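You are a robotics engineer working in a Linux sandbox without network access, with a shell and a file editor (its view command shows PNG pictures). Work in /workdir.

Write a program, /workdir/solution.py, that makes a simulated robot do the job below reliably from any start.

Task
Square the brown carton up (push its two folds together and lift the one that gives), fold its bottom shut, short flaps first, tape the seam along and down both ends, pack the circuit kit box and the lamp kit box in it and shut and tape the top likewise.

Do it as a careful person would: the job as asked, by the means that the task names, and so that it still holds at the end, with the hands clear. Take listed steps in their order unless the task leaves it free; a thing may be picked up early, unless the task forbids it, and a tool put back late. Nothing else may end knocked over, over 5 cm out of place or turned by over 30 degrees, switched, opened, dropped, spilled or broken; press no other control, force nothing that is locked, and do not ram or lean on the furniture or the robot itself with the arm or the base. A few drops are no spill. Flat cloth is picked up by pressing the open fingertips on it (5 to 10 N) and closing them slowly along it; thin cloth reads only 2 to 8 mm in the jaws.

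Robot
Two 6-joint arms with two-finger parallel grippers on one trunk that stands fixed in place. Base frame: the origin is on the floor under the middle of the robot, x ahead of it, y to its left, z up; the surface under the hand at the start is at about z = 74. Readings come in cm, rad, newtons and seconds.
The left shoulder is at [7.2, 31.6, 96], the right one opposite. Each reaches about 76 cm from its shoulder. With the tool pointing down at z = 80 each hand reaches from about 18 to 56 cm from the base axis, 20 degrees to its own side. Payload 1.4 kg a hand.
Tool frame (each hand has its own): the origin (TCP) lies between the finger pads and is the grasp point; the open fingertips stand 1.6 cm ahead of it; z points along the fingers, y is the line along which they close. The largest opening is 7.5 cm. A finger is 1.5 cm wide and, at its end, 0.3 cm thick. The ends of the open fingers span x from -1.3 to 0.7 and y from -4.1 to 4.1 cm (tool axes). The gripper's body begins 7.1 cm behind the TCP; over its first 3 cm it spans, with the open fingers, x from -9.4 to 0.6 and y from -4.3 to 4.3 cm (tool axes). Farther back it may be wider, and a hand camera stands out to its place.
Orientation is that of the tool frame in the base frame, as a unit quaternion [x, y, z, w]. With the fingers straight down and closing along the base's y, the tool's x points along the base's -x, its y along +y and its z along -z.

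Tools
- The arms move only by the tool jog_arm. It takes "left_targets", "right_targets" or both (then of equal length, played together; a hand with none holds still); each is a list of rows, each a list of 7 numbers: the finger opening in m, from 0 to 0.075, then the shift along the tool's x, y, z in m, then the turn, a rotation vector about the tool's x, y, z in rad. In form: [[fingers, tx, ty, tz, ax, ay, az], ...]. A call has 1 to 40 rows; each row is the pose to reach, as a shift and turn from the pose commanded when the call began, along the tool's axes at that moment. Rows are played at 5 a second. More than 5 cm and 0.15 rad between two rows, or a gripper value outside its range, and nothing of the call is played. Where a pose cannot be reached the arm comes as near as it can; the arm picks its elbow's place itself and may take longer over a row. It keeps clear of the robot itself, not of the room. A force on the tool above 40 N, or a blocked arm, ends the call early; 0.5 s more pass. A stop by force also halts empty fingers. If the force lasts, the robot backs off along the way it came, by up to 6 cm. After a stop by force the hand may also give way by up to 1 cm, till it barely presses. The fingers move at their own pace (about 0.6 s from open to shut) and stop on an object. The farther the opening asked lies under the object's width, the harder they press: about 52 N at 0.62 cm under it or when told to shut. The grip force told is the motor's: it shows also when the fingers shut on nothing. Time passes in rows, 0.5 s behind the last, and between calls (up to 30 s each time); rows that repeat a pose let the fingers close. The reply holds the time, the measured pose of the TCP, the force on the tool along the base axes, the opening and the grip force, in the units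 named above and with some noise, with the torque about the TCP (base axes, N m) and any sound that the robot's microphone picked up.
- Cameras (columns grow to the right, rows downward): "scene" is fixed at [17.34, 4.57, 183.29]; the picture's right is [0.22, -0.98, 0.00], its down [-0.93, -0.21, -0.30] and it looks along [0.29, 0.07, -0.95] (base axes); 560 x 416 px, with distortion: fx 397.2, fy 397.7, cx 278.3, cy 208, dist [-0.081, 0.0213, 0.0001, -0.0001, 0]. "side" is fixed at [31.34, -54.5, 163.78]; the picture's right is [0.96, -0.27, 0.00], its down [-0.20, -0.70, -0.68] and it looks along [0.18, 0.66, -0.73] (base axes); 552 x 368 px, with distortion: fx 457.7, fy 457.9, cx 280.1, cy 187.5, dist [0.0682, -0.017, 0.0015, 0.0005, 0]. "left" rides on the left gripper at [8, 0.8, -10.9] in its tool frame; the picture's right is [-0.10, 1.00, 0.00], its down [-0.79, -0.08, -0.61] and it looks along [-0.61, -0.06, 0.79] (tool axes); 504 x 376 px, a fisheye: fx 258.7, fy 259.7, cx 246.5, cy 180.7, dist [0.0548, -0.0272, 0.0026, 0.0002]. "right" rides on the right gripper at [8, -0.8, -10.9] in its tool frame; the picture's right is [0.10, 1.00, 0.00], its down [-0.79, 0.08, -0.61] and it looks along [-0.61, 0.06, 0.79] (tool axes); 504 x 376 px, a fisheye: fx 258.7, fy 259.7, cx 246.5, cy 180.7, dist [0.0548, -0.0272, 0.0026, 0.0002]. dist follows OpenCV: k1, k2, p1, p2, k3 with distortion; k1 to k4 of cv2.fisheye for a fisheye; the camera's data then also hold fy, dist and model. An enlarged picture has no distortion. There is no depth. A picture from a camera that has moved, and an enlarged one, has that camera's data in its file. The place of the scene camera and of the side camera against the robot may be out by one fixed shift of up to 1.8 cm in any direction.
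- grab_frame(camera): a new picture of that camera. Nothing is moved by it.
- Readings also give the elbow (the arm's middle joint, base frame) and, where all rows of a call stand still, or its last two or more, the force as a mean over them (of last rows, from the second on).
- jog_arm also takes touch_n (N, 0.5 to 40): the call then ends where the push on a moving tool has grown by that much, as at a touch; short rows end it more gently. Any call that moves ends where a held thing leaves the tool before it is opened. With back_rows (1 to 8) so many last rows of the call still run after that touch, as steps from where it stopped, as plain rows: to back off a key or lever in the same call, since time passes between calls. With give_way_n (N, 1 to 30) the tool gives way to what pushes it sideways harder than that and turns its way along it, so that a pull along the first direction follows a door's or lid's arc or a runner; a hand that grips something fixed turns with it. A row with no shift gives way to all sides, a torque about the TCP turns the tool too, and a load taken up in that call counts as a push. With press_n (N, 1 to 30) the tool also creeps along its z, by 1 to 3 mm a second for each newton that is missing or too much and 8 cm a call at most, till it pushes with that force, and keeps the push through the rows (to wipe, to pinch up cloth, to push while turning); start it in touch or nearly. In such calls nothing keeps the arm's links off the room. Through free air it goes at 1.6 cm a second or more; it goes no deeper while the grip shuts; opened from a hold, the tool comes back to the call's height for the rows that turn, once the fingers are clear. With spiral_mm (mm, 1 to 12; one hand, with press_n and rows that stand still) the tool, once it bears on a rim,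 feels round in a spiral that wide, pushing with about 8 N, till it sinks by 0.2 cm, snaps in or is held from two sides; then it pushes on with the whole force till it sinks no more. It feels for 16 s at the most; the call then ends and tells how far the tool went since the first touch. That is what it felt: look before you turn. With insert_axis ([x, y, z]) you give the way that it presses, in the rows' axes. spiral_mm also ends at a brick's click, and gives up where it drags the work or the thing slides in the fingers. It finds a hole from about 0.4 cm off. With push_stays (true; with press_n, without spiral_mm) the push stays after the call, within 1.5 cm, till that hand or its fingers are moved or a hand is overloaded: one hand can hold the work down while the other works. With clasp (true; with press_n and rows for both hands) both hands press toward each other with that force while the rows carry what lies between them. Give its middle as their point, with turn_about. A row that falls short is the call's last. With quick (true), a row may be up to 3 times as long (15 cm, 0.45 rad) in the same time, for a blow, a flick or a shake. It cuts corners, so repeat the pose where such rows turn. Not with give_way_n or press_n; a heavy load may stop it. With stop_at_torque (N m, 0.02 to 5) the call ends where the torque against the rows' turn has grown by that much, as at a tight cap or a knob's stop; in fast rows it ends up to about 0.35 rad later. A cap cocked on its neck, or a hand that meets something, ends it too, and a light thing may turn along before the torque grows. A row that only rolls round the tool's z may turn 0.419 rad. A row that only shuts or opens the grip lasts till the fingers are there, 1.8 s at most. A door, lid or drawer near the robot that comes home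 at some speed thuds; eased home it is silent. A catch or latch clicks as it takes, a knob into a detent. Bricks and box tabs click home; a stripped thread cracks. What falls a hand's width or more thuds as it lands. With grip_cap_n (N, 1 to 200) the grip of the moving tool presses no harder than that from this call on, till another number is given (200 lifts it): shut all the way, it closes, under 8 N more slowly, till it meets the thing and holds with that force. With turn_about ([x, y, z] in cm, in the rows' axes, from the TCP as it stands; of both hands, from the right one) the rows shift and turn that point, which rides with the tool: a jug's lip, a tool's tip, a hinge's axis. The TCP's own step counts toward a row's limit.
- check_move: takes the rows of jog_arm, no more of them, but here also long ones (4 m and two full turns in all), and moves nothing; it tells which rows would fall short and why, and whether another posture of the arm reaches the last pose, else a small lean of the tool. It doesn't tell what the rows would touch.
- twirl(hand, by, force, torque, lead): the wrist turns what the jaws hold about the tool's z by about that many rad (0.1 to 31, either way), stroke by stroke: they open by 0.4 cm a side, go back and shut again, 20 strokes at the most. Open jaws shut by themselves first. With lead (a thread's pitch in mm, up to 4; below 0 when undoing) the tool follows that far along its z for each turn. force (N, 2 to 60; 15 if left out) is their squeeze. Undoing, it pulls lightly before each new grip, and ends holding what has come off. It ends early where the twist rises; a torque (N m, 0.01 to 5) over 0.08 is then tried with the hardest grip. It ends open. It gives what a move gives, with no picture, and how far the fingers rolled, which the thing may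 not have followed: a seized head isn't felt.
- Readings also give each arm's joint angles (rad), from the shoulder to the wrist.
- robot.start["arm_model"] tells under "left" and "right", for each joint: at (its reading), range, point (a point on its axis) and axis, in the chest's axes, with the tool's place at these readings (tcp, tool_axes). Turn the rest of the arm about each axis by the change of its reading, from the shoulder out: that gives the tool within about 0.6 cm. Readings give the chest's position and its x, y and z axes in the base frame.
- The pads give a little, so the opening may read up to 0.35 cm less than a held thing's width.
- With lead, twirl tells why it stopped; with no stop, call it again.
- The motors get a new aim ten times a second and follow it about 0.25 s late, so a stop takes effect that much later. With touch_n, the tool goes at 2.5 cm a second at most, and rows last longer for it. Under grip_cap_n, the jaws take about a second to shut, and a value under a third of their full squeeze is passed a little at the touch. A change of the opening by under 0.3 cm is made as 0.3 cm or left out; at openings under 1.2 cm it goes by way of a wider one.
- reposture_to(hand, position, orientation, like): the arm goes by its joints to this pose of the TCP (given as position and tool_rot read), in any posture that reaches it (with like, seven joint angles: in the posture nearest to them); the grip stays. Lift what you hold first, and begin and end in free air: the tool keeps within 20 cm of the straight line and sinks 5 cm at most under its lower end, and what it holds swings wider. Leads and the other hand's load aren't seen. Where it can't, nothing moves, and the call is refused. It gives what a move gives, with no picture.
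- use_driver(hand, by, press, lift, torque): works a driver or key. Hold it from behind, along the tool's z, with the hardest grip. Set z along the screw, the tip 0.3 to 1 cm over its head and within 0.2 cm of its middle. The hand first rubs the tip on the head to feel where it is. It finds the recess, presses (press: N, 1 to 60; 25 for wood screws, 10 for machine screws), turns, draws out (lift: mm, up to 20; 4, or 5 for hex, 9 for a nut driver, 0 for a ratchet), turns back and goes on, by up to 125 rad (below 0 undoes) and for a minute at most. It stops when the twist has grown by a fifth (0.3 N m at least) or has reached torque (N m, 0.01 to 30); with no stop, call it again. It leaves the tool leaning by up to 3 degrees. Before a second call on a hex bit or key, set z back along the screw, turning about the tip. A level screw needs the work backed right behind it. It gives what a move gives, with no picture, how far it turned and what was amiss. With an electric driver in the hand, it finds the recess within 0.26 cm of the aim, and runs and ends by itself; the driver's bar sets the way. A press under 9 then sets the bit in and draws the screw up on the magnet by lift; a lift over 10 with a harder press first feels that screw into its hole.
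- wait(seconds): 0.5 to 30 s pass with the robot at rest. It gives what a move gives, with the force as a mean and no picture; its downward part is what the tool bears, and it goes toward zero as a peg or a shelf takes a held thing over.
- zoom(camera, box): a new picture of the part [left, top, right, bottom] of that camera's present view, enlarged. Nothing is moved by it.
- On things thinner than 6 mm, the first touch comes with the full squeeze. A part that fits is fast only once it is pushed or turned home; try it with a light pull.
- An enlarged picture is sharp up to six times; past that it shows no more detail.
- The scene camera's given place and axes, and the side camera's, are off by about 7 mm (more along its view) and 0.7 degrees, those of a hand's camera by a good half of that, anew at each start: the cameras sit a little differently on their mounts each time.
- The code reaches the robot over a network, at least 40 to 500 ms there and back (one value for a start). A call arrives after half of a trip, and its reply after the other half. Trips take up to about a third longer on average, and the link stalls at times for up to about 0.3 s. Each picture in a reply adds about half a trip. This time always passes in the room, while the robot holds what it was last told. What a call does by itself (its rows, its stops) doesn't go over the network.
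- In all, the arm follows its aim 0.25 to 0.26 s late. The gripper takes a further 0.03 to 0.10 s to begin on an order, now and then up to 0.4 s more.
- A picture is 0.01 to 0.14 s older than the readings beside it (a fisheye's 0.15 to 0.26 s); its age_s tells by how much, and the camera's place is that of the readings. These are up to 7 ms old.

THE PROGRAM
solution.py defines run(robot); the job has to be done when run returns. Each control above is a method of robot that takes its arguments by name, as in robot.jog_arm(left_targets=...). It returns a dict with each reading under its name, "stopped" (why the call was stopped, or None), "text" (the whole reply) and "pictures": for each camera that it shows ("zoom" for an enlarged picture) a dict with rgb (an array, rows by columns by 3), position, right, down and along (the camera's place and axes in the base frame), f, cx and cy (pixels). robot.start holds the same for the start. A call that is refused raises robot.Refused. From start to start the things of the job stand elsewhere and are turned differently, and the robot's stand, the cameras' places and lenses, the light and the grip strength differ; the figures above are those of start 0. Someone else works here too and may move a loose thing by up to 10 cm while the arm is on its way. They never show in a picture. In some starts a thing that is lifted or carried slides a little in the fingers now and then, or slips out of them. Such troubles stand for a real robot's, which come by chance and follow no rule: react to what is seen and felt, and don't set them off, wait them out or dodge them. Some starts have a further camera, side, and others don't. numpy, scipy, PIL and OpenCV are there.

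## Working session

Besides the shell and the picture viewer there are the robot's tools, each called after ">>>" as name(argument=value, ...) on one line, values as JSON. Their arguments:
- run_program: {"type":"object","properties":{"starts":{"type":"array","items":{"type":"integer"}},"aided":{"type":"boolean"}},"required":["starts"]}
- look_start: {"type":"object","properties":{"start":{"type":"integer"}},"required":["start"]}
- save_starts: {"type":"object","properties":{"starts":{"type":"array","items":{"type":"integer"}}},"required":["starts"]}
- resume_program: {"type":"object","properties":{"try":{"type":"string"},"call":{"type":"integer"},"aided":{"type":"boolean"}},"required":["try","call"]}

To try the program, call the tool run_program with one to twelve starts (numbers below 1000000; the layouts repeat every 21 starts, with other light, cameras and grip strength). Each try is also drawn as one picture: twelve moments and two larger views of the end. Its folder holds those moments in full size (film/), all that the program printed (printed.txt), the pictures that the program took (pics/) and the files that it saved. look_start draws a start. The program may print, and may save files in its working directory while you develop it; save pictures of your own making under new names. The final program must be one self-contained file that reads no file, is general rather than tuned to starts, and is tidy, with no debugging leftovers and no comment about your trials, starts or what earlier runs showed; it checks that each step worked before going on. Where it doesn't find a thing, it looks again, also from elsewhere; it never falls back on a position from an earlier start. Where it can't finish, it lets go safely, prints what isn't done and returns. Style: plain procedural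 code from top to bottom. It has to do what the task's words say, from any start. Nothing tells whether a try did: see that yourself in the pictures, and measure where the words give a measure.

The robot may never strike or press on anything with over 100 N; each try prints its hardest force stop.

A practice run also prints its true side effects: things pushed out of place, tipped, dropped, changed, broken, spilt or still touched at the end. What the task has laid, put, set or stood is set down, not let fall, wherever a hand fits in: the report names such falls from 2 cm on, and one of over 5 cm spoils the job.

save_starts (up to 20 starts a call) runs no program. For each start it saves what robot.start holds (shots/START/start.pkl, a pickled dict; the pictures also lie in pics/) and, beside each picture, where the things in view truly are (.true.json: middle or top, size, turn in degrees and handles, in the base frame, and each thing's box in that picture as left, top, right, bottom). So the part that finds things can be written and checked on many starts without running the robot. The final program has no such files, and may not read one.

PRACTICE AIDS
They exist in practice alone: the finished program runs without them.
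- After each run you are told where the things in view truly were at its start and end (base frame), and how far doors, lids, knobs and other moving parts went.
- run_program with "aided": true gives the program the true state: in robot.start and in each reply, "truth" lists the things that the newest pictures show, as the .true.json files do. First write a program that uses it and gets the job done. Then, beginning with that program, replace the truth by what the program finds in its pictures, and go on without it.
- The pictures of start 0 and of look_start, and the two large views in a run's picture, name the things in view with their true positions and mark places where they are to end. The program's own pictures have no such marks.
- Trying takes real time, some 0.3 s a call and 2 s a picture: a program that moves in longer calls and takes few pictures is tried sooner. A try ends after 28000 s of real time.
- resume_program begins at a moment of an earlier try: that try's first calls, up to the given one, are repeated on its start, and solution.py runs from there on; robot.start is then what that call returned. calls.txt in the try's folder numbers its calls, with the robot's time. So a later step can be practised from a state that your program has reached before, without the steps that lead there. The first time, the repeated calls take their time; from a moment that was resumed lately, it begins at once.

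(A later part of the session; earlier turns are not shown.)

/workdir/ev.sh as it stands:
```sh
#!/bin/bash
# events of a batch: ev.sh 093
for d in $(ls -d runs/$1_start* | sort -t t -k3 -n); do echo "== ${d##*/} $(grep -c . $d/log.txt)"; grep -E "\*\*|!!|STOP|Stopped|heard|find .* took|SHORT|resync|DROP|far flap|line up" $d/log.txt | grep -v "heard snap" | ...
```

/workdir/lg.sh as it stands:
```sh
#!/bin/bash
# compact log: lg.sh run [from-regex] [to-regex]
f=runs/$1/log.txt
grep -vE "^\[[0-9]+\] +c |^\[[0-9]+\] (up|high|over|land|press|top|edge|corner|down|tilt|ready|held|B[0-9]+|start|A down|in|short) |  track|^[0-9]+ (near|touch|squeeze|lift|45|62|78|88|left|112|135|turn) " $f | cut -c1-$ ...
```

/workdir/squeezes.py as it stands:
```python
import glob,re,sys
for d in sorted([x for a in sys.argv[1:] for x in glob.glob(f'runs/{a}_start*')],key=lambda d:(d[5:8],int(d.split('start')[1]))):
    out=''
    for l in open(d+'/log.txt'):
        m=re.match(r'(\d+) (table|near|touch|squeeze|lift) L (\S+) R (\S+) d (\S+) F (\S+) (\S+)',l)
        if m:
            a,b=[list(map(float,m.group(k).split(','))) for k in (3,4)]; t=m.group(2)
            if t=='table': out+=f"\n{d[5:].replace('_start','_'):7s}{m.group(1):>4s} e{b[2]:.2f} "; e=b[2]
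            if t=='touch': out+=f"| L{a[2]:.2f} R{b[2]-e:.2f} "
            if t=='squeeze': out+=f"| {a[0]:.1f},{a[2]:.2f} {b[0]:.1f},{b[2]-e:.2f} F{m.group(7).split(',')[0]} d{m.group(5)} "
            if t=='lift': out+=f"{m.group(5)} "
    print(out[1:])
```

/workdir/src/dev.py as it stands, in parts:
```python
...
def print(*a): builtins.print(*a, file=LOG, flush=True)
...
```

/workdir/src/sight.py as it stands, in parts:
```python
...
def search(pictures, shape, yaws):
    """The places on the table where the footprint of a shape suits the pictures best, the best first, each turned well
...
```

```bash
cd /workdir; W=150 N=40 ./ev.sh 111 | cut -c1-150; W=170 ./lg.sh 111_start80 | sed -n '/pack the kit/,$p' | head -50; sed -n '90,200p' src/kits.py
```

```text
== 111_start66 321
[174] find tape gun took 21 calls 65.1,-32.7,9.7 -> 65.2,-32.4,10.1
[247] SHORT right 1 of 4 an: row 1 (row 1: the arm can't take that pose from this posture; short by 0.0 cm and 0.052 rad)
resync right 1.5,-0.2,0.5
[278] find tape gun took 21 calls 65.2,-32.4,10.1 -> 66.5,-32.7,9.4
[350] ** lamp kit box moved 1.0,0.2,0.0 tilt 0
[419] find tape gun took 21 calls 66.5,-32.7,9.4 -> 66.5,-32.7,9.4
== 111_start67 329
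[311] ** lamp kit box moved 1.1,0.2,0.0 tilt 0
!! [415] right margin 5.9 clear 0.1 [-19.  -7. 156.  49.  82.  28.]
!! [416] right margin 5.7 clear 0.2 [-19.  -6. 156.  46.  82.  30.]
!! [417] right margin 5.7 clear 0.3 [-19.  -6. 156.  46.  82.  30.]
!! [418] right margin 5.7 clear 0.2 [-19.  -6. 157.  45.  82.  30.]
!! [419] right margin 5.9 clear 0.3 [-19.  -2. 158.  40.  82.  31.]
== 111_start77 342
[49] ** circuit kit box moved 1.5,0.8,0.0 tilt 0
[461] SHORT right 1 of 4 an: row 1 (row 1: the arm would meet the robot's body; short by 0.4 cm and 0.017 rad)
resync right 0.0,-0.0,0.4
!! resync refused
[465] SHORT right 1 of 6 an: row 1 (row 1: the arm would meet the robot's body; short by 0.3 cm and 0.017 rad)
resync right -0.0,-0.0,0.2
!! resync refused
[468] SHORT right 1 of 8 an: row 1 (row 1: the arm would meet the robot's body; short by 0.4 cm and 0.0 rad)
resync right -0.0,-0.0,0.2
!! resync refused
resync right 0.0,0.2,-0.0
== 111_start78 309
[289] ** lamp kit box moved 1.0,0.3,0.0 tilt 0
== 111_start79 336
[49] ** circuit kit box moved 1.6,1.3,0.0 tilt 0
!! [107] right margin -2.2 clear 17.4 [-11.  38.  47.  90.  47. -78.]
!! [110] right margin 0.1 clear 15.8 [-11.  39.  42.  87.  47. -78.]
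[156] find tape gun took 6 calls 46.3,-60.9,-16.1 -> 46.3,-60.6,-15.5
[273] ** lamp kit box moved 2.1,0.8,0.1 tilt 0
[417] find tape gun took 6 calls 46.4,-60.5,-15.0 -> 46.5,-60.8,-15.1
== 111_start80 332
!! [87] left margin 21.3 clear -1.1 [  0.  66.  60.  41. -43. -12.]
[88] ** lamp kit box moved 1.0,-1.1,0.3 tilt 7
!! [88] left margin 24.7 clear -0.9 [ -1.  66.  64.  35. -43. -14.]
[89] ** lamp kit box moved 0.5,-0.2,-0.9 tilt 87
!! [89] left margin 26.4 clear -0.2 [ -2.  66.  66.  34. -43. -15.]
!! [90] left margin 26.8 clear -0.0 [ -2.  65.  66.  33. -43. -15.]
!! [91] left margin 26.8 clear -0.0 [ -2.  65.  66.  33. -43. -15.]
!! [92] left margin 26.8 clear -0.0 [ -2.  65.  66.  33. -43. -15.]
!! [93] left margin 3.4 clear -1.2 [  6.  72.  32.  67. -44.  -5.]
[94] ** lamp kit box moved 0.9,2.1,-0.2 tilt 90
!! [95] right margin -5.4 clear 12.8 [ 40.  75.  13.  68. -16.  64.]
[96] ** circuit kit box moved 1.2,1.9,-0.1 tilt 0
!! [96] right margin -5.4 clear 13.1 [ 40.  74.  13.  68. -16.  64.]
[265] find lamp kit box took 3 calls 60.7,30.4,-33.5 -> 62.6,30.4,-30.4
[307] find lamp kit box took 3 calls 62.3,30.6,-30.4 -> 62.2,30.6,-30.4
[329] find lamp kit box took 6 calls 62.5,30.4,-30.4 -> 62.2,30.6,-30.4
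[362] find lamp kit box took 21 calls 60.3,32.7,-30.5 -> 62.6,30.4,-30.2
[374] find lamp kit box took 3 calls 62.5,30.4,-30.4 -> 62.2,30.6,-30.4
[384] find lamp kit box took 3 calls 62.2,30.6,-30.4 -> 62.2,30.6,-30.4
[392] find lamp kit box took 3 calls 60.3,32.7,-30.5 -> 62.2,30.6,-30.4
Stopped: the kit boxes could not be packed. Not done: pack the kit boxes, fold the top shut, tape the top.
== 111_start81 304
[287] ** lamp kit box moved 1.1,-0.1,0.0 tilt 0
== 111_start82 310
[299] ** lamp kit box moved 1.0,0.2,0.0 tilt 0
== 111_start83 326
[172] find tape gun took 6 calls 71.6,-27.8,24.5 -> 71.7,-27.6,25.1
[259] find tape gun took 6 calls 71.7,-27.6,25.1 -> 72.6,-27.6,25.3
[346] ** circuit kit box moved 1.0,0.1,0.0 tilt 0
[400] find tape gun took 6 calls 72.6,-27.6,25.3 -> 72.6,-27.7,25.1
== 111_start84 322
[56] ** circuit kit box moved 3.4,-6.5,0.0 tilt 0
[62] find circuit kit box took 3 calls 64.1,26.1,-11.4 -> 67.6,19.6,-12.1
[312] ** circuit kit box moved 1.0,0.1,0.0 tilt 0
== 111_start85 327
[155] find tape gun took 6 calls 74.6,-48.1,11.0 -> 74.7,-48.0,10.8
[163] ** tape gun slid in hand 11.7,-2.8,7.2 tilt 0
[163] STOP stopped in row 10 (right hand): the held thing left the tool; the commanded pose is now the measured one
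resync right 0.0,0.0,0.0
DROPPED 164 56.4,-48.2,89.4
[253] ** circuit kit box moved -8.8,-1.6,-0.1 tilt 0
[273] find circuit kit box took 3 calls 45.5,35.8,9.1 -> 36.7,34.1,9.0
[326] ** lamp kit box moved 1.0,0.2,0.0 tilt 0
[380] find tape gun took 6 calls 74.7,-47.8,11.4 -> 75.1,-47.7,11.4
==== [231] pack the kit boxes
[232] strayed tape gun 93
flaps 47.8,-14.9,-185.2,0.9,0.2 0.09,0.09,0.53,0.92,1.87 0.84
fold at 44.0,0.0,-95.0 margin 12.0
slide (-1, 60) margin 12
flaps 44.4,0.3,-95.0,-0.0,0.6 0.09,0.08,0.58,0.98,1.75 0.91
  locate ['yellow'] 0.09,0.06,0.77 0.38
  locate ['yellow'] 0.06,0.05,0.70 0.51
[265] find lamp kit box took 3 calls 60.7,30.4,-33.5 -> 62.6,30.4,-30.4
pack circuit kit box left 78 margin 12 [('l', 88, 6), ('l', 78, 12), ('l', 68, 12), ('r', 78, 8), ('r', 68, 12)]
  confirm circuit kit box -0.01,-0.02,0.06 0.15,0.25,-0.18
[271] gripped L 47.6,30.9,77.9 e0.2,-0.2,0.0/0 F1,-0,3 g4.7 
carry 10 margin 12
[280] let go L 47.9,-2.5,78.4 e0.1,0.0,0.0/1 F-2,1,3 g6.2 
flaps 45.2,0.3,-96.0,-0.0,0.4 0.09,0.08,0.58,1.01,1.85 0.94
  inside circuit kit box 291 -7.0,8.5,1.0,6.0
  inside circuit kit box 222 -3.2,9.0,1.0,5.5
flaps 45.3,0.3,-96.1,-0.0,0.4 0.09,0.08,0.57,0.99,1.86 0.92
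  locate ['yellow'] 0.06,0.05,0.70 0.55
pack lamp kit box left 68 margin -9 [('l', 88, 4), ('l', 78, 11), ('l', 68, 12), ('r', 78, 4), ('r', 68, 12)]
  locate ['yellow'] 0.06,0.06,0.76 0.52
shift lamp kit box left 62.2,30.6,-30.5 -> 57.0,30.0,-25.0 margin 18 h 2.5 p 55 skew 0
  confirm lamp kit box 0.33,-0.18,0.11 -1.94,2.15,0.05
  locate ['yellow'] 0.08,0.06,0.74 0.55
flaps 45.3,0.3,-96.1,-0.0,0.4 0.09,0.08,0.57,0.99,1.86 0.92
  locate ['yellow'] 0.06,0.06,0.75 0.51
pack lamp kit box left 68 margin -8 [('l', 88, 4), ('l', 78, 11), ('l', 68, 12), ('r', 78, 4), ('r', 68, 12)]
  locate ['yellow'] 0.06,0.06,0.75 0.52
shift lamp kit box left 62.2,30.6,-30.4 -> 57.0,30.0,-25.0 margin 18 h 2.5 p 55 skew 0
  confirm lamp kit box 0.32,-0.18,0.07 -1.94,2.10,-0.03
  locate ['yellow'] 0.07,0.06,0.75 0.52
flaps 45.3,0.3,-96.0,0.0,0.4 0.09,0.08,0.57,0.97,1.86 0.94
  locate ['yellow'] 0.09,0.07,0.77 0.45
  locate ['yellow'] 0.06,0.06,0.75 0.51
[307] find lamp kit box took 3 calls 62.3,30.6,-30.4 -> 62.2,30.6,-30.4
pack lamp kit box left 68 margin -8 [('l', 88, 4), ('l', 78, 11), ('l', 68, 12), ('r', 78, 4), ('r', 68, 12)]
  locate ['yellow'] 0.06,0.06,0.74 0.51
shift lamp kit box left 62.2,30.6,-30.4 -> 57.0,30.0,-25.0 margin 18 h 2.5 p 55 skew 0
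  confirm lamp kit box 0.33,-0.18,0.04 -2.01,2.14,-0.02
  locate ['yellow'] 0.06,0.06,0.76 0.52
flaps 45.3,0.3,-96.0,-0.0,0.4 0.09,0.08,0.57,0.97,1.86 0.94
  locate ['yellow'] 0.08,0.06,0.77 0.51
pack lamp kit box left 68 margin -8 [('l', 88, 4), ('l', 78, 11), ('l', 68, 12), ('r', 78, 4), ('r', 68, 12)]
  locate ['yellow'] 0.06,0.06,0.74 0.52
shift lamp kit box left 62.2,30.6,-30.4 -> 57.0,30.0,-25.0 margin 18 h 2.5 p 55 skew 0
  confirm lamp kit box 0.33,-0.18,0.07 -1.98,2.15,-0.00
  locate ['yellow'] 0.07,0.05,0.71 0.55
flaps 45.3,0.3,-96.1,-0.0,0.4 0.09,0.08,0.57,0.99,1.86 0.92
  locate ['yellow'] 0.07,0.05,0.70 0.54
pack lamp kit box left 68 margin -9 [('l', 88, 4), ('l', 78, 11), ('l', 68, 12), ('r', 78, 4), ('r', 68, 12)]

def take_kit(hand, name, grasp):
    """Grip a kit box, gently enough not to crush it; tell whether it is held."""
    if take(hand, name, grasp, 7.3, 4.7, 30):
        ARM[hand]["load"] = (2.0, inv(grasp)[:3, 3])
    return bool(ARM[hand].get("held"))


def kit_rim(T):
    return rim(T @ frame(3 * UP), 8, 2.4)


def in_work_area(place):
    """How deep a kit box at a place lies in the part of the table where the standing carton is moved about."""
    return max(0, -distance(kit_rim(placed(*place)), [(placed(42, -4, 0), np.array([19, 25, 50]))]))


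def kit_way(name, place, hand, grasp):
    """A kit box's straight way to a place, and the least height at which the hand and the box, should it sag, pass over everything."""
    way = [blend(placed(*PLACE[name]), placed(*place), s) for s in np.linspace(0, 1, 9)]
    others = obstacles(name)
    for height in (2.5, 5.5, 10.5, 22):
        over = [frame(height * UP) @ T for T in way]
        if min(distance(rim(T, 8, 2.4) - 2.5 * UP, others) for T in over) > 1.2 and min(clear(hand, T @ grasp, 5, others) for T in over[1:-1]) > 1:
            break
    return way, height


def relay(name, hand, unfit):
    """The best grasp, skew and new place by which one hand can set a kit box down elsewhere, and how good they are."""
    A, others = placed(*PLACE[name]), obstacles(name)
    grasps = [((90 - pitch) / 15 + abs(along) / 2 + abs(skew) / 8, (kit_grasp(flip, pitch, along), skew))
              for flip in (0, 180) for pitch in (85, 70, 55, 45, 35, 28)
              for along, skew in ((0, 0), (-3, 0), (-5.5, 0), (-7, 0), (-6.5, -20), (-6.5, 20))]
    (grasp, skew), easy = choose(grasps, lambda g, least: ease(hand, [frame(z * UP) @ A @ askew(*g) for z in (0, 3)], 7.5, others, least))
    if easy < 0:
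        return -np.inf, hand, grasp, skew, None

    def score(place, least):
        B, least = placed(*place), max(least, -150)
        fits = min(5 * room(kit_rim(B)), 4 * distance(kit_rim(B), others) - 4)
        if fits > max(least, 0):
            fits = min(fits, ease(hand, [B @ grasp], 7.5, others, max(least, 0)))
        if fits <= max(least, 0):
            return -np.inf
        fits -= unfit(name, place)
        if fits > least:
            way, height = kit_way(name, place, hand, grasp)
            fits -= (height / 5.5) ** 2 - 40 * min(0, *(room(kit_rim(T)) for T in way[1:]))
        return fits

    turned = place_of(A @ frame([0, 0, 0], grasp[:3, :3] @ TOOL0.T))[2]
    options = []
    for x, y in itertools.product(range(30, 72, 3), range(-60, 62, 3)):
        outward = np.degrees(np.arctan2(y - BASE[hand][1], x - BASE[hand][0]))
        for turn in ((outward + off - turned + 180) % 360 - 180 for off in (0, -25, 25, -50, 50)):
            options.append((np.hypot(*(A[:2, 3] - [x, y])) / 8 + abs(turn) / 90, np.array([x, y, PLACE[name][2] + turn])))
    place, fits = choose(options, score)
    return fits + min(easy, 6) - (0 if place is None else np.hypot(*(A[:2, 3] - place[:2])) / 20), hand, grasp, skew, place


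def shift_kit(name, unfit, least=-np.inf):
    """Carry a kit box low over the table, to the place that unfit(name, place) finds least fault with; tell whether there
    was a way that is good enough to try."""
    find(name)
    fits, hand, grasp, skew, place = max((relay(name, hand, unfit) for hand in HANDS), key=lambda plan: plan[0])
    if fits <= least:
        print("no shift", name, round(max(fits, -999))) #D
        return False
    print("shift", name, hand, f1(PLACE[name]), "->", f1(place), "margin", round(fits), "h", kit_way(name, place, hand, grasp)[1], "p", round(np.degrees(np.arcsin(-grasp[2, 2]))), "skew", skew) #D
    if take_kit(hand, name, askew(grasp, skew)):
        ARM[hand]["held"]["grasp"] = grasp
        PLACE[name] = place_of(placed(*PLACE[name]) @ askew(grasp, skew) @ inv(grasp))
        way, height = kit_way(name, place, hand, grasp)
        try:
            if move(**{hand: [raised(hand, T @ grasp, height) for T in way] + [raised(hand, way[-1] @ grasp, 1.2)]}, step=2, hold=1, fresh=True):
                put_back(hand)
            else:
                show("carried", [hand]) #D
                move(**{hand: raised(hand, way[-1] @ grasp, -0.1)}, step=0.5, hold=1, learn=[hand])
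                let_go(hand, 7.3)
                PLACE[name] = place
        except Dropped:
            after_drop(hand)
    park(hand)
    find(name)
    return True
```

```bash
cd /workdir && cat src/square.py; W=170 ./lg.sh 111_start80 | sed -n '/square the/,/fold the bot/p' | head -50
```

```text
# ---------------------------------------------------------------- squaring up

OUTER_PAD = np.array([0.6, -3.75, 1.6])
SIGN = {"left": -1, "right": 1}
SLID = frame([-1.4, 0, 0])


def on_sheet(C, hand, spot, height, press=0.0):
    """Shut fingertips on a spot of the flat carton, the hand on its side so that they do not slip."""
    point = at(C, [*spot[:2], height])
    heading = np.degrees(np.arctan2(*(point - BASE[hand])[1::-1]))
    return tip(point, tool(heading + spot[2], 48, 90 * SIGN[hand])), 0, -press * UP


def backstop(C, x, height, push=0.0, press=0.0):
    """The left fingertips by the left fold."""
    return C @ tip([x, -2, height], tool(35, 48, -90), (-0.9, 0, 1.6)), 0, C[:3, :3] @ [push, 0, -press]


def cage(C, x, height, tilt, push=0.0, press=0.0):
    """The open right hand with one pad by the right fold and the other fingertip over the back wall."""
    return C @ tip([x, -2, height], rot("y", tilt) @ tool(90, 65), OUTER_PAD), 7.5, C[:3, :3] @ [-push, 0, -press], OUTER_PAD


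def opened(C, angle, push=0.0, press=0.0):
    a = np.radians(angle)
    return *cage(C, 3.2 + 15 * np.cos(a) + 0.3 * np.sin(a), 15 * np.sin(a) - 0.8, 15, push, press)[:3], OUTER_PAD * [1, press < 10, 1]


def backstop_poses(C):
    return [backstop(C @ SLID, x, h)[0] for x, h in ((-18, 0.4), (-21, 1.5), (-26, 9))]


def in_the_way(box, place):
    """By how much a box is too near the flat carton's way to a place, or the left hand and the leaning wall there."""
    now, C = placed(*PLACE["carton"]), placed(*place)
    free = min(clear("left", T, 0, [box]) for T in backstop_poses(C))
    if sum(apart(now, C)) > 0.01:
        free = min([free] + [distance(rim(blend(now, C, s) @ frame(3 * UP), 18.4, 12.7), [box]) for s in (0.25, 0.5, 0.75, 1)])
    return max(0, 1.5 - min(free, distance(rim(C @ frame([-21.5, 0, 3]), 4, 12.7), [box])))


def squaring_place(tries):
    """Where the flat carton is best squared up: where it lies, unless a place nearby is much better. A kit box in the way
    counts the more, the more tries at setting it aside it has had; one that is far away counts as fixed."""
    now = PLACE["carton"]
    near = [name for name in KITS if min(np.linalg.norm(PLACE[name][:2] - BASE[hand][:2]) for hand in HANDS) < 69]
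    fixed = obstacles("carton", *near)

    def score(place, least):
        C = placed(*place)
        fits = min(5 * room(at(C, [[-20.5, -2, 0]])) - 7, 5 * distance(rim(C @ frame([-3, 0, 3]), 21.4, 12.7), fixed) + 3)
        for s in (1, 0.7, 0.35):
            if fits > least:
                fits = min(fits, 5 * room(rim(blend(placed(*now), C, s) @ frame([0, 3.5, 0]), 18.4, 9.2)) + 15 - 10 * s)
        if fits > least:
            fits = min(fits, ease("left", backstop_poses(C), 0, fixed, least))
        if fits > least:
            fits = min(fits, 3 + ease("right", [cage(C, 20, 1, 10)[0], opened(C, 90)[0], opened(C @ SLID, 135)[0]], 7.5, fixed, least - 3))
        for out in (0, 6):
            if fits > least:
                fits = min(fits, out + ease("right", [frame(-out * C[:3, 1]) @ C @ LYING @ FIRST_PINCH], 4, fixed, least - out))
        return fits - sum(1.5 + 3 * tries[name] if name in near else 20 for name in KITS if fits > least and in_the_way(bounds(name), place) > 0.6)

    options = [(3 + np.hypot(x - now[0], y - now[1]) / 8 + abs(yaw - now[2]) / 30, (x, y, yaw))
               for x in range(42, 59, 2) for y in range(-26, 12, 2) for yaw in range(-135, -65, 7)]
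    place, fits = choose([(0, tuple(now))] + options, score)
    print("square at", f1(now), "->", f1(place), "margin", round(fits)) #D
    return np.array(place, float)


def make_room(place, tries):
    """Set aside the kit boxes that are in the way of the carton and of the left hand; tell whether the way is free."""
    for name in sorted(KITS, key=lambda name: -np.linalg.norm(PLACE[name][:2] - place[:2])):
        if in_the_way(bounds(name), place) > 0.7:
            tries[name] += 1
            shift_kit(name, lambda name, spot: 8 * in_the_way(bounds(name, spot), place) + in_work_area(spot))
    return all(in_the_way(bounds(name), place) <= 0.7 for name in KITS)


def drag(place):
    """Slide the flat carton to a place under the fingertips, unless something has been moved meanwhile; tell whether it was done."""
    A, B, others = placed(*PLACE["carton"]), placed(*place), obstacles("carton")
    way, easy = [blend(A, B, s) for s in (0, 0.5, 1)], {}
    for hand in HANDS:
        for spot in itertools.product((-14, -8, 0, 8, 14), (-9, -3, 3, 9), (0, -20, 20)):
            easy[hand, spot] = ease(hand, [on_sheet(T, hand, spot, 0.8)[0] for T in way], 0, others, 0)

    def score(spots, least):
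        worst = min(easy[key] for key in zip(HANDS, spots))
        for T in way:
            if worst > least:
                worst = min(worst, 5 * hand_gap(*(on_sheet(T, *key, 0.8)[0] for key in zip(HANDS, spots))) - 18)
        return worst

    pairs = itertools.product(*([spot for h, spot in easy if h == hand] for hand in HANDS))
    spots, worst = choose([(60 / np.hypot(a[0] - b[0], a[1] - b[1]) + abs(a[2] + 1j * b[2]) / 20 + np.hypot(a[0] + b[0], a[1] + b[1]) / 20, (a, b))
                           for a, b in pairs if b[0] - a[0] > 7], score)
    print("drag", spots, "margin", round(worst)) #D

    def both(T, *how):
        return {hand: on_sheet(T, hand, spot, *how) for hand, spot in zip(HANDS, spots)}

    travel(**{hand: point[:2] for hand, point in both(A, 5).items()})
    if not unmoved():
        return False
    move(**both(A, 1.5), step=1, hold=1)
    move(**both(A, 0.8, 10), step=0.5, hold=2, learn=HANDS)
    for s in np.linspace(0, 1, 3 + int(np.dot(apart(A, B), [1, 15]) / 5))[1:]:
        move(**both(blend(A, B, s), 0.8, 10), step=1, hold=1, learn=HANDS)
    settle(*HANDS, rounds=2)
    move(**both(B, 6), step=1, fresh=True)
    PLACE["carton"] = place
    park(*HANDS)
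    return True


def open_up(C, height):
    """Feel for the table, push the right fold at a height above it till the left one meets the left fingertips, push on
    and lift it; tell whether the folds came nearer to each other."""
    def ends():
        return at(inv(C) @ ARM["left"]["pose"], [-0.9, 0, 1.6]), at(inv(C) @ ARM["right"]["pose"], OUTER_PAD)

    def span():
        return np.linalg.norm(np.subtract(*ends()))

    def tell(tag): print(S["n"], tag, 'L', f1(ends()[0],2), 'R', f1(ends()[1],2), 'd', round(span(),2), 'F', f1(ARM['left']['force']@C[:3,:3],0), f1(ARM['right']['force']@C[:3,:3],0)) #D
    move(left=backstop(C, -18.6, 0.9), right=cage(C, 21, 1.2, 13), step=1, hold=1)
    move(left=backstop(C, -18.6, 0.1, 0, 8), right=cage(C, 21, 0, 13, 0, 7), step=0.4, hold=2, learn=HANDS)
    tell("table") #D
    height += np.clip(ends()[1][2], -0.3, 0.45)
    move(right=cage(C, 20.2, height, 10), step=0.5, hold=1)
    settle("right", within=0.08)
    tell("near") #D
    move(right=cage(C, 18.4, height, 10, 3), step=0.3, hold=2)
    tell("touch") #D
    low, push = ends()[0][2], 7
    while push < 27 and (span() > 33 or DRY) and max(np.linalg.norm(arm["force"]) for arm in ARM.values()) < 32:
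        push, fold = push + 5, max(17.7, ends()[1][0] - 0.5)
        move(left=backstop(C, -18.4, low, push - 7, 8), right=cage(C, fold, height, 10, push), step=0.4, hold=2)
    tell("squeeze"); snap() #D
    flat, fold = span(), ends()[1][0]
    for inward, up, press in ((0.4, 3.5, 2), (2, 8, 4)):
        if span() > 32 or DRY:
            move(left=backstop(C, -18.4, low, push - 7, 8), right=cage(C, fold - inward, up, 10, push, press), step=0.4, hold=2)
            tell("lift"); snap() #D
    if 32 < span() < flat - 0.7 or DRY:
        return True
    if span() > 32:
        move(left=backstop(C, -18.4, low, 12, 8), right=cage(C, fold, 1.5, 10, 17), step=0.5, hold=1)
    move(left=[backstop(C, -19, 2.5), backstop(C, -21, 6)], right=[cage(C, 20, 3, 10), cage(C, 21, 7, 10)], step=1, fresh=True)
    return False


def lean_over(C, start, seconds):
    """Press the walls on beyond upright and keep them there a while, so that they spring back to square."""
    def tell(tag): print(S["n"], tag, 'L', f1(at(inv(C)@ARM['left']['pose'],[-.9,0,1.6]),2), 'R', f1(at(inv(C)@ARM['right']['pose'],OUTER_PAD),2), 'F', f1(ARM['left']['force']@C[:3,:3],0), f1(ARM['right']['force']@C[:3,:3],0)) #D
    for angle, push in ((45, 13), (62, 8), (78, 5)):
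        if angle > start + 8:
            move(left=backstop(C, -18.4, 0.35, push), right=[opened(C, a, push, 3) for a in (angle - 8, angle)], step=0.8, hold=1)
            tell(angle); snap() #D
    move(left=backstop(C, -18.4, 0.35, 4), right=opened(C, 88, 4, 23), step=0.6, hold=1)
    tell(88); snap() #D
    away = backstop(C, -26, 9)[0]
    move(left=[backstop(C, -21, 1.5), away] + swing("left", away, aside("left", raised("left", away, 9), 25), 3), fresh=True)
    tell("left"); snap() #D
    for angle, rows in ((112, 2), (135, int(5 * seconds))):
        move(right=[opened(C, a, 4, 14 if a > 105 else 20) for a in (angle - 11, angle)], step=0.8, hold=rows)
        tell(angle); snap() #D
    move(right=[frame(0.04 * (135 - a) * UP) @ opened(C, a)[0] for a in (125, 110, 95, 85)], step=0.6, fresh=True)
    move(right=shifted("right", 5 * UP + 3 * C[:3, 0]))
    snap("end") #D


def take_hold(C, angle):
    """Bring both hands to the half-opened carton."""
    travel(left=backstop(C, -21, 3)[:2], right=(frame(4 * UP + 2 * C[:3, 0]) @ opened(C, angle)[0], 7.5))
    move(left=backstop(C, -19.5, 0.7), right=frame(UP + C[:3, 0]) @ opened(C, angle)[0], step=1, hold=1, learn=HANDS)
    move(left=backstop(C, -18.6, 0.35), right=opened(C, angle), step=0.5, hold=1, learn=HANDS)


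def tube(angle):
    """The opened carton lying on its front wall, with its end walls at an angle to it."""
    lean = 15.2 * np.array([np.cos(np.radians(angle)), 0, np.sin(np.radians(angle))])
    corners = np.array([[-11.1, 0, 0.1], [11.1, 0, 0.1], [11.1, 0, 0.1] + lean, [-11.1, 0, 0.1] + lean])
    depth = np.array([0, 12.6, 0])
    return {"card": np.array([[p - depth, q - depth, q + depth, p + depth] for p, q in zip(corners, np.roll(corners, 1, axis=0))])}


def wall_angle():
    """Look at the carton that lies on its front wall, and tell how far it is open; 0 if it lies flat."""
    if DRY: S["opens"] = S.get("opens", 0) + 1; PLACE["carton"], SHAPES["carton"] = PLACE["carton"], tube(88); return [60, 88][S["opens"] > 1 or not os.environ.get("TWICE")] #D
    for slid in (0, -6, -12, -18, 6):
        C = placed(*PLACE["carton"], 7) @ frame([slid, 0, 0])
        picture = look("scene", C[:3, 3], 30)
        fits = [fit([picture], lambda v: moved(tube(v[3]), v[:3]), [*place_of(C), angle], [3, 3, 10, 15]) for angle in (90, 65, 40, 20)]
        values, doubt, share = max(fits, key=lambda f: f[2] * (f[1][:2].max() < 1.2))
        print("tube", f1(values), f1(doubt, 2), round(share, 2)) #D
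        if share > 0.6 and values[3] > 12:
            PLACE["carton"], SHAPES["carton"] = values[:3], tube(values[3])
            return values[3]
    return 0


LYING = frame([-7.45, 0, 7.65])
FLAP_PINCH = frame([4, -9.5, 7.65], tool(135, 0, -90))
FIRST_PINCH = frame([4, -9.5, 7.65], rot("x", -20) @ tool(135, 0, -90))
UPENDED = frame(12.55 * UP, rot("x", -90))


def stand_up():
    """Take the lying carton by its uppermost bottom flap and stand it bottom up."""
    take_stock()
    STATE["top"] = 17.8
    place, _ = folding_place(lambda place, least: ease("right", [placed(*place) @ UPENDED @ FLAP_PINCH @ frame([0, 0, back]) for back in (0, -5)], 3, [], least))
    C = placed(*PLACE["carton"], 7.65)
    P = C @ FIRST_PINCH
    back = frame(0.8 * UP - 6 * C[:3, 1]) @ P
    travel(right=(back, 4))
    move(right=P, step=1.5, hold=1, learn=HANDS)
    show("at flap", "r") #D
    move(right=[(frame(2 * UP) @ P, 1.5), (frame(6 * UP) @ P, 0)], step=0.8, hold=2)
    show("pinch", "r"); snap() #D
    expect(0.12 < ARM["right"]["gap"] < 0.8 or DRY, "the flap was not caught")
    A, B = ARM["right"]["aim"] @ inv(FLAP_PINCH), placed(*place) @ UPENDED
    move(right=[frame((4 * np.sin(np.pi * s) ** 0.5 + 1.5 * s) * UP) @ blend(A, B, s) @ FLAP_PINCH for s in np.linspace(0.05, 0.999, 12)], hold=1, fresh=True)
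    settle("right", rounds=2)
    show("turned", "r"); snap() #D
    move(right=B @ FLAP_PINCH, step=0.5, hold=1)
    move(right=(B @ FLAP_PINCH, 3), hold=2)
    move(right=B @ FLAP_PINCH @ frame([0, 0, -9]))
    PLACE["carton"] = np.array(place, float)
    set_carton(17.8, 0, 0, 0)
==== [39] square the carton up
square at 48.5,-9.5,-109.6 -> 48.5,-9.5,-109.6 margin 10
shift circuit kit box left 50.6,18.0,-9.2 -> 45.0,30.0,-50.0 margin 17 h 2.5 p 85 skew 0
  confirm circuit kit box 0.08,0.03,0.33 -0.04,0.22,0.06
[49] gripped L 50.5,18.2,77.8 e-0.1,-0.0,-0.1/0 F7,-2,4 g4.7 
[50] carried L 44.9,30.1,79.3 e-0.1,0.1,0.2/1 F1,-0,0 g4.7 
64 table L -18.72,-2.39,-0.09 R 21.45,-2.62,-0.05 d 40.17 F -2,-7,11 1,-4,18
[84] end c 49.8,-1.3,78.1 y-115 t0 wall 29 29 b(lrfb) 0 -0 0 0 t(lrfb) 0 - 0 0
tube 52.8,4.8,-113.4,30.7 0.12,0.13,0.50,1.60 0.96
!! [87] left margin 21.3 clear -1.1 [  0.  66.  60.  41. -43. -12.]
[88] ** lamp kit box moved 1.0,-1.1,0.3 tilt 7
!! [88] left margin 24.7 clear -0.9 [ -1.  66.  64.  35. -43. -14.]
[89] ** lamp kit box moved 0.5,-0.2,-0.9 tilt 87
!! [89] left margin 26.4 clear -0.2 [ -2.  66.  66.  34. -43. -15.]
!! [90] left margin 26.8 clear -0.0 [ -2.  65.  66.  33. -43. -15.]
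!! [91] left margin 26.8 clear -0.0 [ -2.  65.  66.  33. -43. -15.]
!! [92] left margin 26.8 clear -0.0 [ -2.  65.  66.  33. -43. -15.]
!! [93] left margin 3.4 clear -1.2 [  6.  72.  32.  67. -44.  -5.]
[94] ** lamp kit box moved 0.9,2.1,-0.2 tilt 90
!! [95] right margin -5.4 clear 12.8 [ 40.  75.  13.  68. -16.  64.]
[96] ** circuit kit box moved 1.2,1.9,-0.1 tilt 0
!! [96] right margin -5.4 clear 13.1 [ 40.  74.  13.  68. -16.  64.]
[98] end c 53.0,6.2,81.8 y-116 t0 wall - - b(lrfb) - - - - t(lrfb) - - - -
tube 53.4,5.9,-115.5,92.1 0.12,0.12,0.64,0.71 1.0
==== [100] stand it bottom up
fold at 43.0,4.0,-95.0 margin 12.0
[103] at flap R 43.1,6.0,89.3 e0.0,-0.4,0.0/1 F-3,-5,2 g4.0 
[104] pinch R 43.2,6.3,95.1 e0.1,-0.1,-0.2/1 F-0,-1,-5 g0.3 
[106] turned R 50.3,-0.6,97.7 e-0.0,0.0,-0.1/0 F-9,-3,-4 g0.3 
==== [109] fold the bottom shut
```

```bash
cd /workdir && sed -n '/square the/,/stand it/p' runs/111_start80/log.txt | grep -v '^!!' | sed -n '7,42p' | cut -c1-170; python3 squeezes.py 111 | cut -c1-200
```

```text
64 table L -18.72,-2.39,-0.09 R 21.45,-2.62,-0.05 d 40.17 F -2,-7,11 1,-4,18
68 near L -18.71,-2.41,-0.08 R 20.22,-1.91,0.91 d 38.95 F -2,-6,13 1,-0,-1
69 touch L -18.80,-2.24,-0.08 R 18.98,-1.98,1.10 d 37.8 F -2,-4,11 9,-3,2
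73 squeeze L -18.23,-1.19,0.07 R 17.82,-2.30,1.12 d 36.08 F -21,-4,13 27,-4,5
[73]  c 48.6,-8.4,74.7 y-111 t0 wall 2 2 b(lrfb) 0 -0 0 0 t(lrfb) 0 - 0 0
74 lift L -18.23,-1.19,0.07 R 17.56,-2.47,3.44 d 35.97 F -21,-3,12 26,-0,-1
[74]  c 48.5,-8.2,75.8 y-111 t0 wall 11 11 b(lrfb) 0 -0 0 0 t(lrfb) 0 - 0 0
75 lift L -18.24,-1.18,0.07 R 15.73,-2.53,8.22 d 34.96 F -21,-2,12 24,-3,7
[75]  c 48.8,-7.4,78.2 y-111 t0 wall 31 31 b(lrfb) 0 -0 0 0 t(lrfb) 0 - 0 0
76 45 L -18.36,-1.38,0.37 R 14.94,-2.29,9.84 F -16,2,2 15,0,6
[76]  c 49.1,-6.9,79.1 y-110 t0 wall 39 39 b(lrfb) 0 -0 0 0 t(lrfb) 0 - 0 0
77 62 L -18.59,-1.49,0.28 R 11.47,-2.18,12.83 F -12,4,4 14,-5,11
[77]  c 49.6,-5.2,80.8 y-110 t0 wall 58 58 b(lrfb) 0 -0 0 0 t(lrfb) 0 - 0 0
78 78 L -18.75,-1.44,0.27 R 6.78,-2.17,14.69 F -8,-1,2 4,-2,19
[78]  c 50.4,-2.9,81.8 y-110 t1 wall 79 79 b(lrfb) 0 -0 0 0 t(lrfb) 0 - 0 0
79 88 L -18.77,-1.45,0.27 R 8.23,-2.33,13.85 F -7,1,1 10,-2,25
[79]  c 50.3,-3.6,81.6 y-110 t1 wall 73 73 b(lrfb) 0 -0 0 0 t(lrfb) 0 - 0 0
80 left L -47.44,-8.55,17.58 R 6.23,-4.44,12.44 F -0,1,-1 1,1,2
[80]  c 49.8,-1.3,78.1 y-115 t0 wall 29 29 b(lrfb) 0 -0 0 0 t(lrfb) 0 - 0 0
81 112 L -47.38,-8.68,17.63 R -1.59,-3.40,12.07 F -0,0,-2 7,-5,-2
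[81]  c 49.8,-1.3,78.1 y-115 t0 wall 29 29 b(lrfb) 0 -0 0 0 t(lrfb) 0 - 0 0
82 135 L -47.39,-8.67,17.71 R -6.41,-3.38,8.59 F 1,-0,-0 6,-2,0
[82]  c 49.8,-1.3,78.1 y-115 t0 wall 29 29 b(lrfb) 0 -0 0 0 t(lrfb) 0 - 0 0
[84] end c 49.8,-1.3,78.1 y-115 t0 wall 29 29 b(lrfb) 0 -0 0 0 t(lrfb) 0 - 0 0
tube 52.8,4.8,-113.4,30.7 0.12,0.13,0.50,1.60 0.96
[88] ** lamp kit box moved 1.0,-1.1,0.3 tilt 7
[89] ** lamp kit box moved 0.5,-0.2,-0.9 tilt 87
90 45 L -17.32,-0.96,1.54 R 13.25,-1.63,9.97 F -16,-0,15 14,-2,4
[90]  c 50.5,-0.0,80.0 y-113 t0 wall - - b(lrfb) - - - - t(lrfb) - - - -
91 62 L -17.22,-2.21,0.08 R 8.20,-1.42,12.89 F -7,-1,7 7,-3,-1
[91]  c 51.3,1.7,81.8 y-112 t0 wall - - b(lrfb) - - - - t(lrfb) - - - -
92 78 L -17.36,-2.24,0.06 R 5.24,-1.75,13.99 F -7,3,7 7,-1,0
[92]  c 51.8,3.3,82.3 y-113 t2 wall - - b(lrfb) - - - - t(lrfb) - - - -
93 88 L -17.38,-2.23,0.03 R 3.79,-2.34,13.05 F -3,-4,7 3,1,11
[93]  c 52.0,4.2,81.8 y-114 t0 wall - - b(lrfb) - - - - t(lrfb) - - - -
[94] ** lamp kit box moved 0.9,2.1,-0.2 tilt 90
111_66   80 e-0.16 | L-0.02 R1.12 | -18.8,0.10 17.6,1.22 F28 d36.41 36.34 35.2 
111_67   75 e-0.12 | L-0.25 R0.93 | -18.2,-0.08 17.7,1.08 F29 d35.99 35.86 34.86 
111_77   76 e-0.08 | L-0.39 R1.09 | -18.3,-0.15 17.3,1.19 F23 d35.69 35.46 34.25 
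111_78   64 e-0.11 | L-0.21 R0.95 | -18.2,-0.13 18.5,1.12 F30 d36.7 36.6 35.37 
111_79   76 e-0.03 | L-0.38 R1.09 | -18.2,-0.29 17.8,1.11 F26 d36.07 35.94 34.88 
111_80   64 e-0.05 | L-0.08 R1.15 | -18.2,0.07 17.8,1.17 F27 d36.08 35.97 34.96 
111_81   63 e0.03 | L-0.13 R0.94 | -17.9,-0.08 19.0,1.10 F25 d36.87 36.73 35.69 
111_82   75 e-0.17 | L-0.13 R1.10 | -18.6,0.09 17.9,1.15 F26 d36.58 36.45 35.2 
111_83   76 e-0.18 | L-0.28 R1.20 | -17.9,-0.18 12.4,2.26 F1 d30.4 
111_83   95 e-0.22 | L-0.28 R1.00 | -18.8,-0.12 17.6,1.06 F24 d36.4 36.22 34.97 
111_84   74 e-0.37 | L-0.45 R1.10 | -18.5,-0.24 17.6,1.08 F25 d36.18 35.9 34.49 
111_85   76 e-0.18 | L-0.46 R0.98 | -18.3,-0.15 18.0,1.10 F26 d36.27 36.12 34.85 
```

```bash
cd /workdir && cat > leans.py <<'E'
import glob,re,sys
import numpy as np
rows=[]
for d in sorted(sum([glob.glob('runs/'+a+'_start*') for a in sys.argv[1:]],[])):
    L=open(d+'/log.txt').read().split('\n'); cur={}
    for i,l in enumerate(L):
        m=re.match(r'(\d+) (45|62|78|88|left|112|135) L (\S+) R (\S+) F (\S+) (\S+)',l)
        if m:
            w=re.search(r'wall (\S+) (\S+)',L[i+1]); w=[x for x in w.groups() if x!='-'] if w else []
            cur[m.group(2)]=(np.array(m.group(4).split(','),float),np.array(m.group(6).split(','),float),float(w[0]) if w else np.nan)
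        if l.startswith('tube') and cur:
            cur['end']=l.split()[1].split(',')[3]; rows.append((d[5:],cur)); cur={}
rows=[r for r in rows if '78' in r[1]]
for d,c in sorted(rows,key=lambda r:-r[1]['88'][0][0])[:12]:
    print(d,*(f"| {k} {c[k][0][0]:.1f},{c[k][0][2]:.1f} F{c[k][1][0]:.0f},{c[k][1][2]:.0f} w{c[k][2]:.0f}" for k in ('62','78','88','left','112') if k in c),c['end'])
print(len(rows))
for k in ('62','78','88','left','112','135'):
    a=np.array([[c[k][0][0],c[k][0][2],c[k][1][0],c[k][1][2],c[k][2]] for d,c in rows if k in c]); print(k,np.nanmean(a,0).round(1),np.nanstd(a,0).round(1))
print(sorted(float(c['end']) for d,c in rows))
E
python3 leans.py 103 106 107 109 110 111
```

```text
111_start67 | 62 12.0,12.6 F15,11 w56 | 78 8.0,14.4 F10,18 w74 | 88 8.8,13.6 F14,26 w71 | left 6.4,12.3 F0,2 w23 | 112 -1.5,11.9 F4,-0 w23 25.1
111_start80 | 62 11.5,12.8 F14,11 w58 | 78 6.8,14.7 F4,19 w79 | 88 8.2,13.8 F10,25 w73 | left 6.2,12.4 F1,2 w29 | 112 -1.6,12.1 F7,-2 w29 30.7
111_start79 | 62 11.4,13.0 F12,12 w58 | 78 7.2,14.7 F9,18 w77 | 88 7.2,14.2 F7,26 w78 | left 8.3,14.1 F9,24 w72 | 112 -3.5,13.2 F-4,9 w121 89.1
111_start77 | 62 10.9,13.0 F10,8 w60 | 78 6.4,14.6 F7,13 w79 | 88 6.6,14.2 F7,23 w79 | left 7.0,14.2 F7,24 w76 | 112 -3.5,13.0 F1,7 w120 89.0
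111_start82 | 62 11.1,13.1 F10,10 w61 | 78 6.4,14.8 F6,10 w81 | 88 6.0,14.1 F6,23 w83 | left 6.4,14.1 F6,24 w81 | 112 -3.4,12.8 F1,6 w122 88.6
111_start83 | 62 10.6,13.2 F10,9 w63 | 78 6.1,14.8 F7,10 w82 | 88 5.9,14.1 F5,24 w83 | left 6.6,14.1 F5,25 w80 | 112 -3.5,12.8 F-3,8 w122 92.2
109_start64 | 62 10.8,13.3 F9,9 w63 | 78 6.8,14.8 F5,9 w81 | 88 5.8,14.4 F5,23 w85 | left 5.8,14.4 F4,22 w84 | 112 -2.3,12.2 F1,1 w115 88.6
111_start84 | 62 10.2,13.4 F7,8 w64 | 78 5.8,14.8 F3,10 w83 | 88 5.8,14.2 F6,22 w83 | left 5.9,14.2 F6,21 w81 | 112 -3.5,12.8 F-1,7 w122 88.9
110_start73 | 62 10.9,13.2 F8,9 w62 | 78 6.2,14.8 F4,10 w82 | 88 5.6,14.3 F6,24 w85 | left 5.8,14.3 F4,24 w83 | 112 -3.5,12.8 F1,6 w123 89.2
109_start62 | 62 10.5,13.3 F10,9 w64 | 78 5.9,14.8 F7,8 w84 | 88 5.5,14.1 F4,24 w85 | left 5.7,14.1 F5,24 w84 | 112 -3.5,12.6 F2,6 w123 89.6
109_start53 | 62 10.9,13.2 F9,10 w62 | 78 6.2,14.8 F6,9 w82 | 88 5.5,14.2 F4,25 w86 | left 5.8,14.2 F5,25 w84 | 112 -3.6,12.7 F0,5 w124 90.1
109_start59 | 62 11.5,12.9 F14,11 w59 | 78 6.9,14.6 F8,16 w79 | 88 5.4,14.1 F4,29 w86 | left 8.3,13.8 F8,25 w72 | 112 -3.6,12.8 F-2,6 w122 89.0
53
62 [10.7 13.1 11.2 10.3 62.5] [1.1 0.3 2.8 4.1 4.4]
78 [ 5.9 14.8  6.  11.1 83.6] [0.9 0.2 1.7 4.9 4.3]
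88 [ 3.6 14.1  2.6 19.2 95.2] [ 2.1  0.5  3.3  6.7 10.8]
left [ 3.6 14.   1.4 17.8 92.3] [ 2.2  0.6  3.2  7.4 17.4]
112 [ -3.3  12.5   2.3   3.6 118.5] [ 0.7  0.4  3.2  2.5 19.4]
135 [ -6.3  10.    6.5  22.2 130.6] [ 0.9  0.6  1.5  8.2 21.2]
[25.1, 30.7, 70.3, 76.9, 76.9, 77.1, 79.4, 79.6, 82.2, 85.5, 85.8, 86.3, 86.7, 87.5, 87.9, 88.4, 88.5, 88.6, 88.6, 88.7, 88.7, 88.8, 88.9, 88.9, 88.9, 89.0, 89.0, 89.1, 89.2, 89.2, 89.3, 89.5, 89.5, 89.6, 89.7, 89.8, 90.1, 90.1, 90.3, 90.3, 90.3, 90.9, 90.9, 91.8, 92.0, 92.1, 92.2, 92.2, 92.5, 92.6, 92.7, 92.8, 94.6]
```

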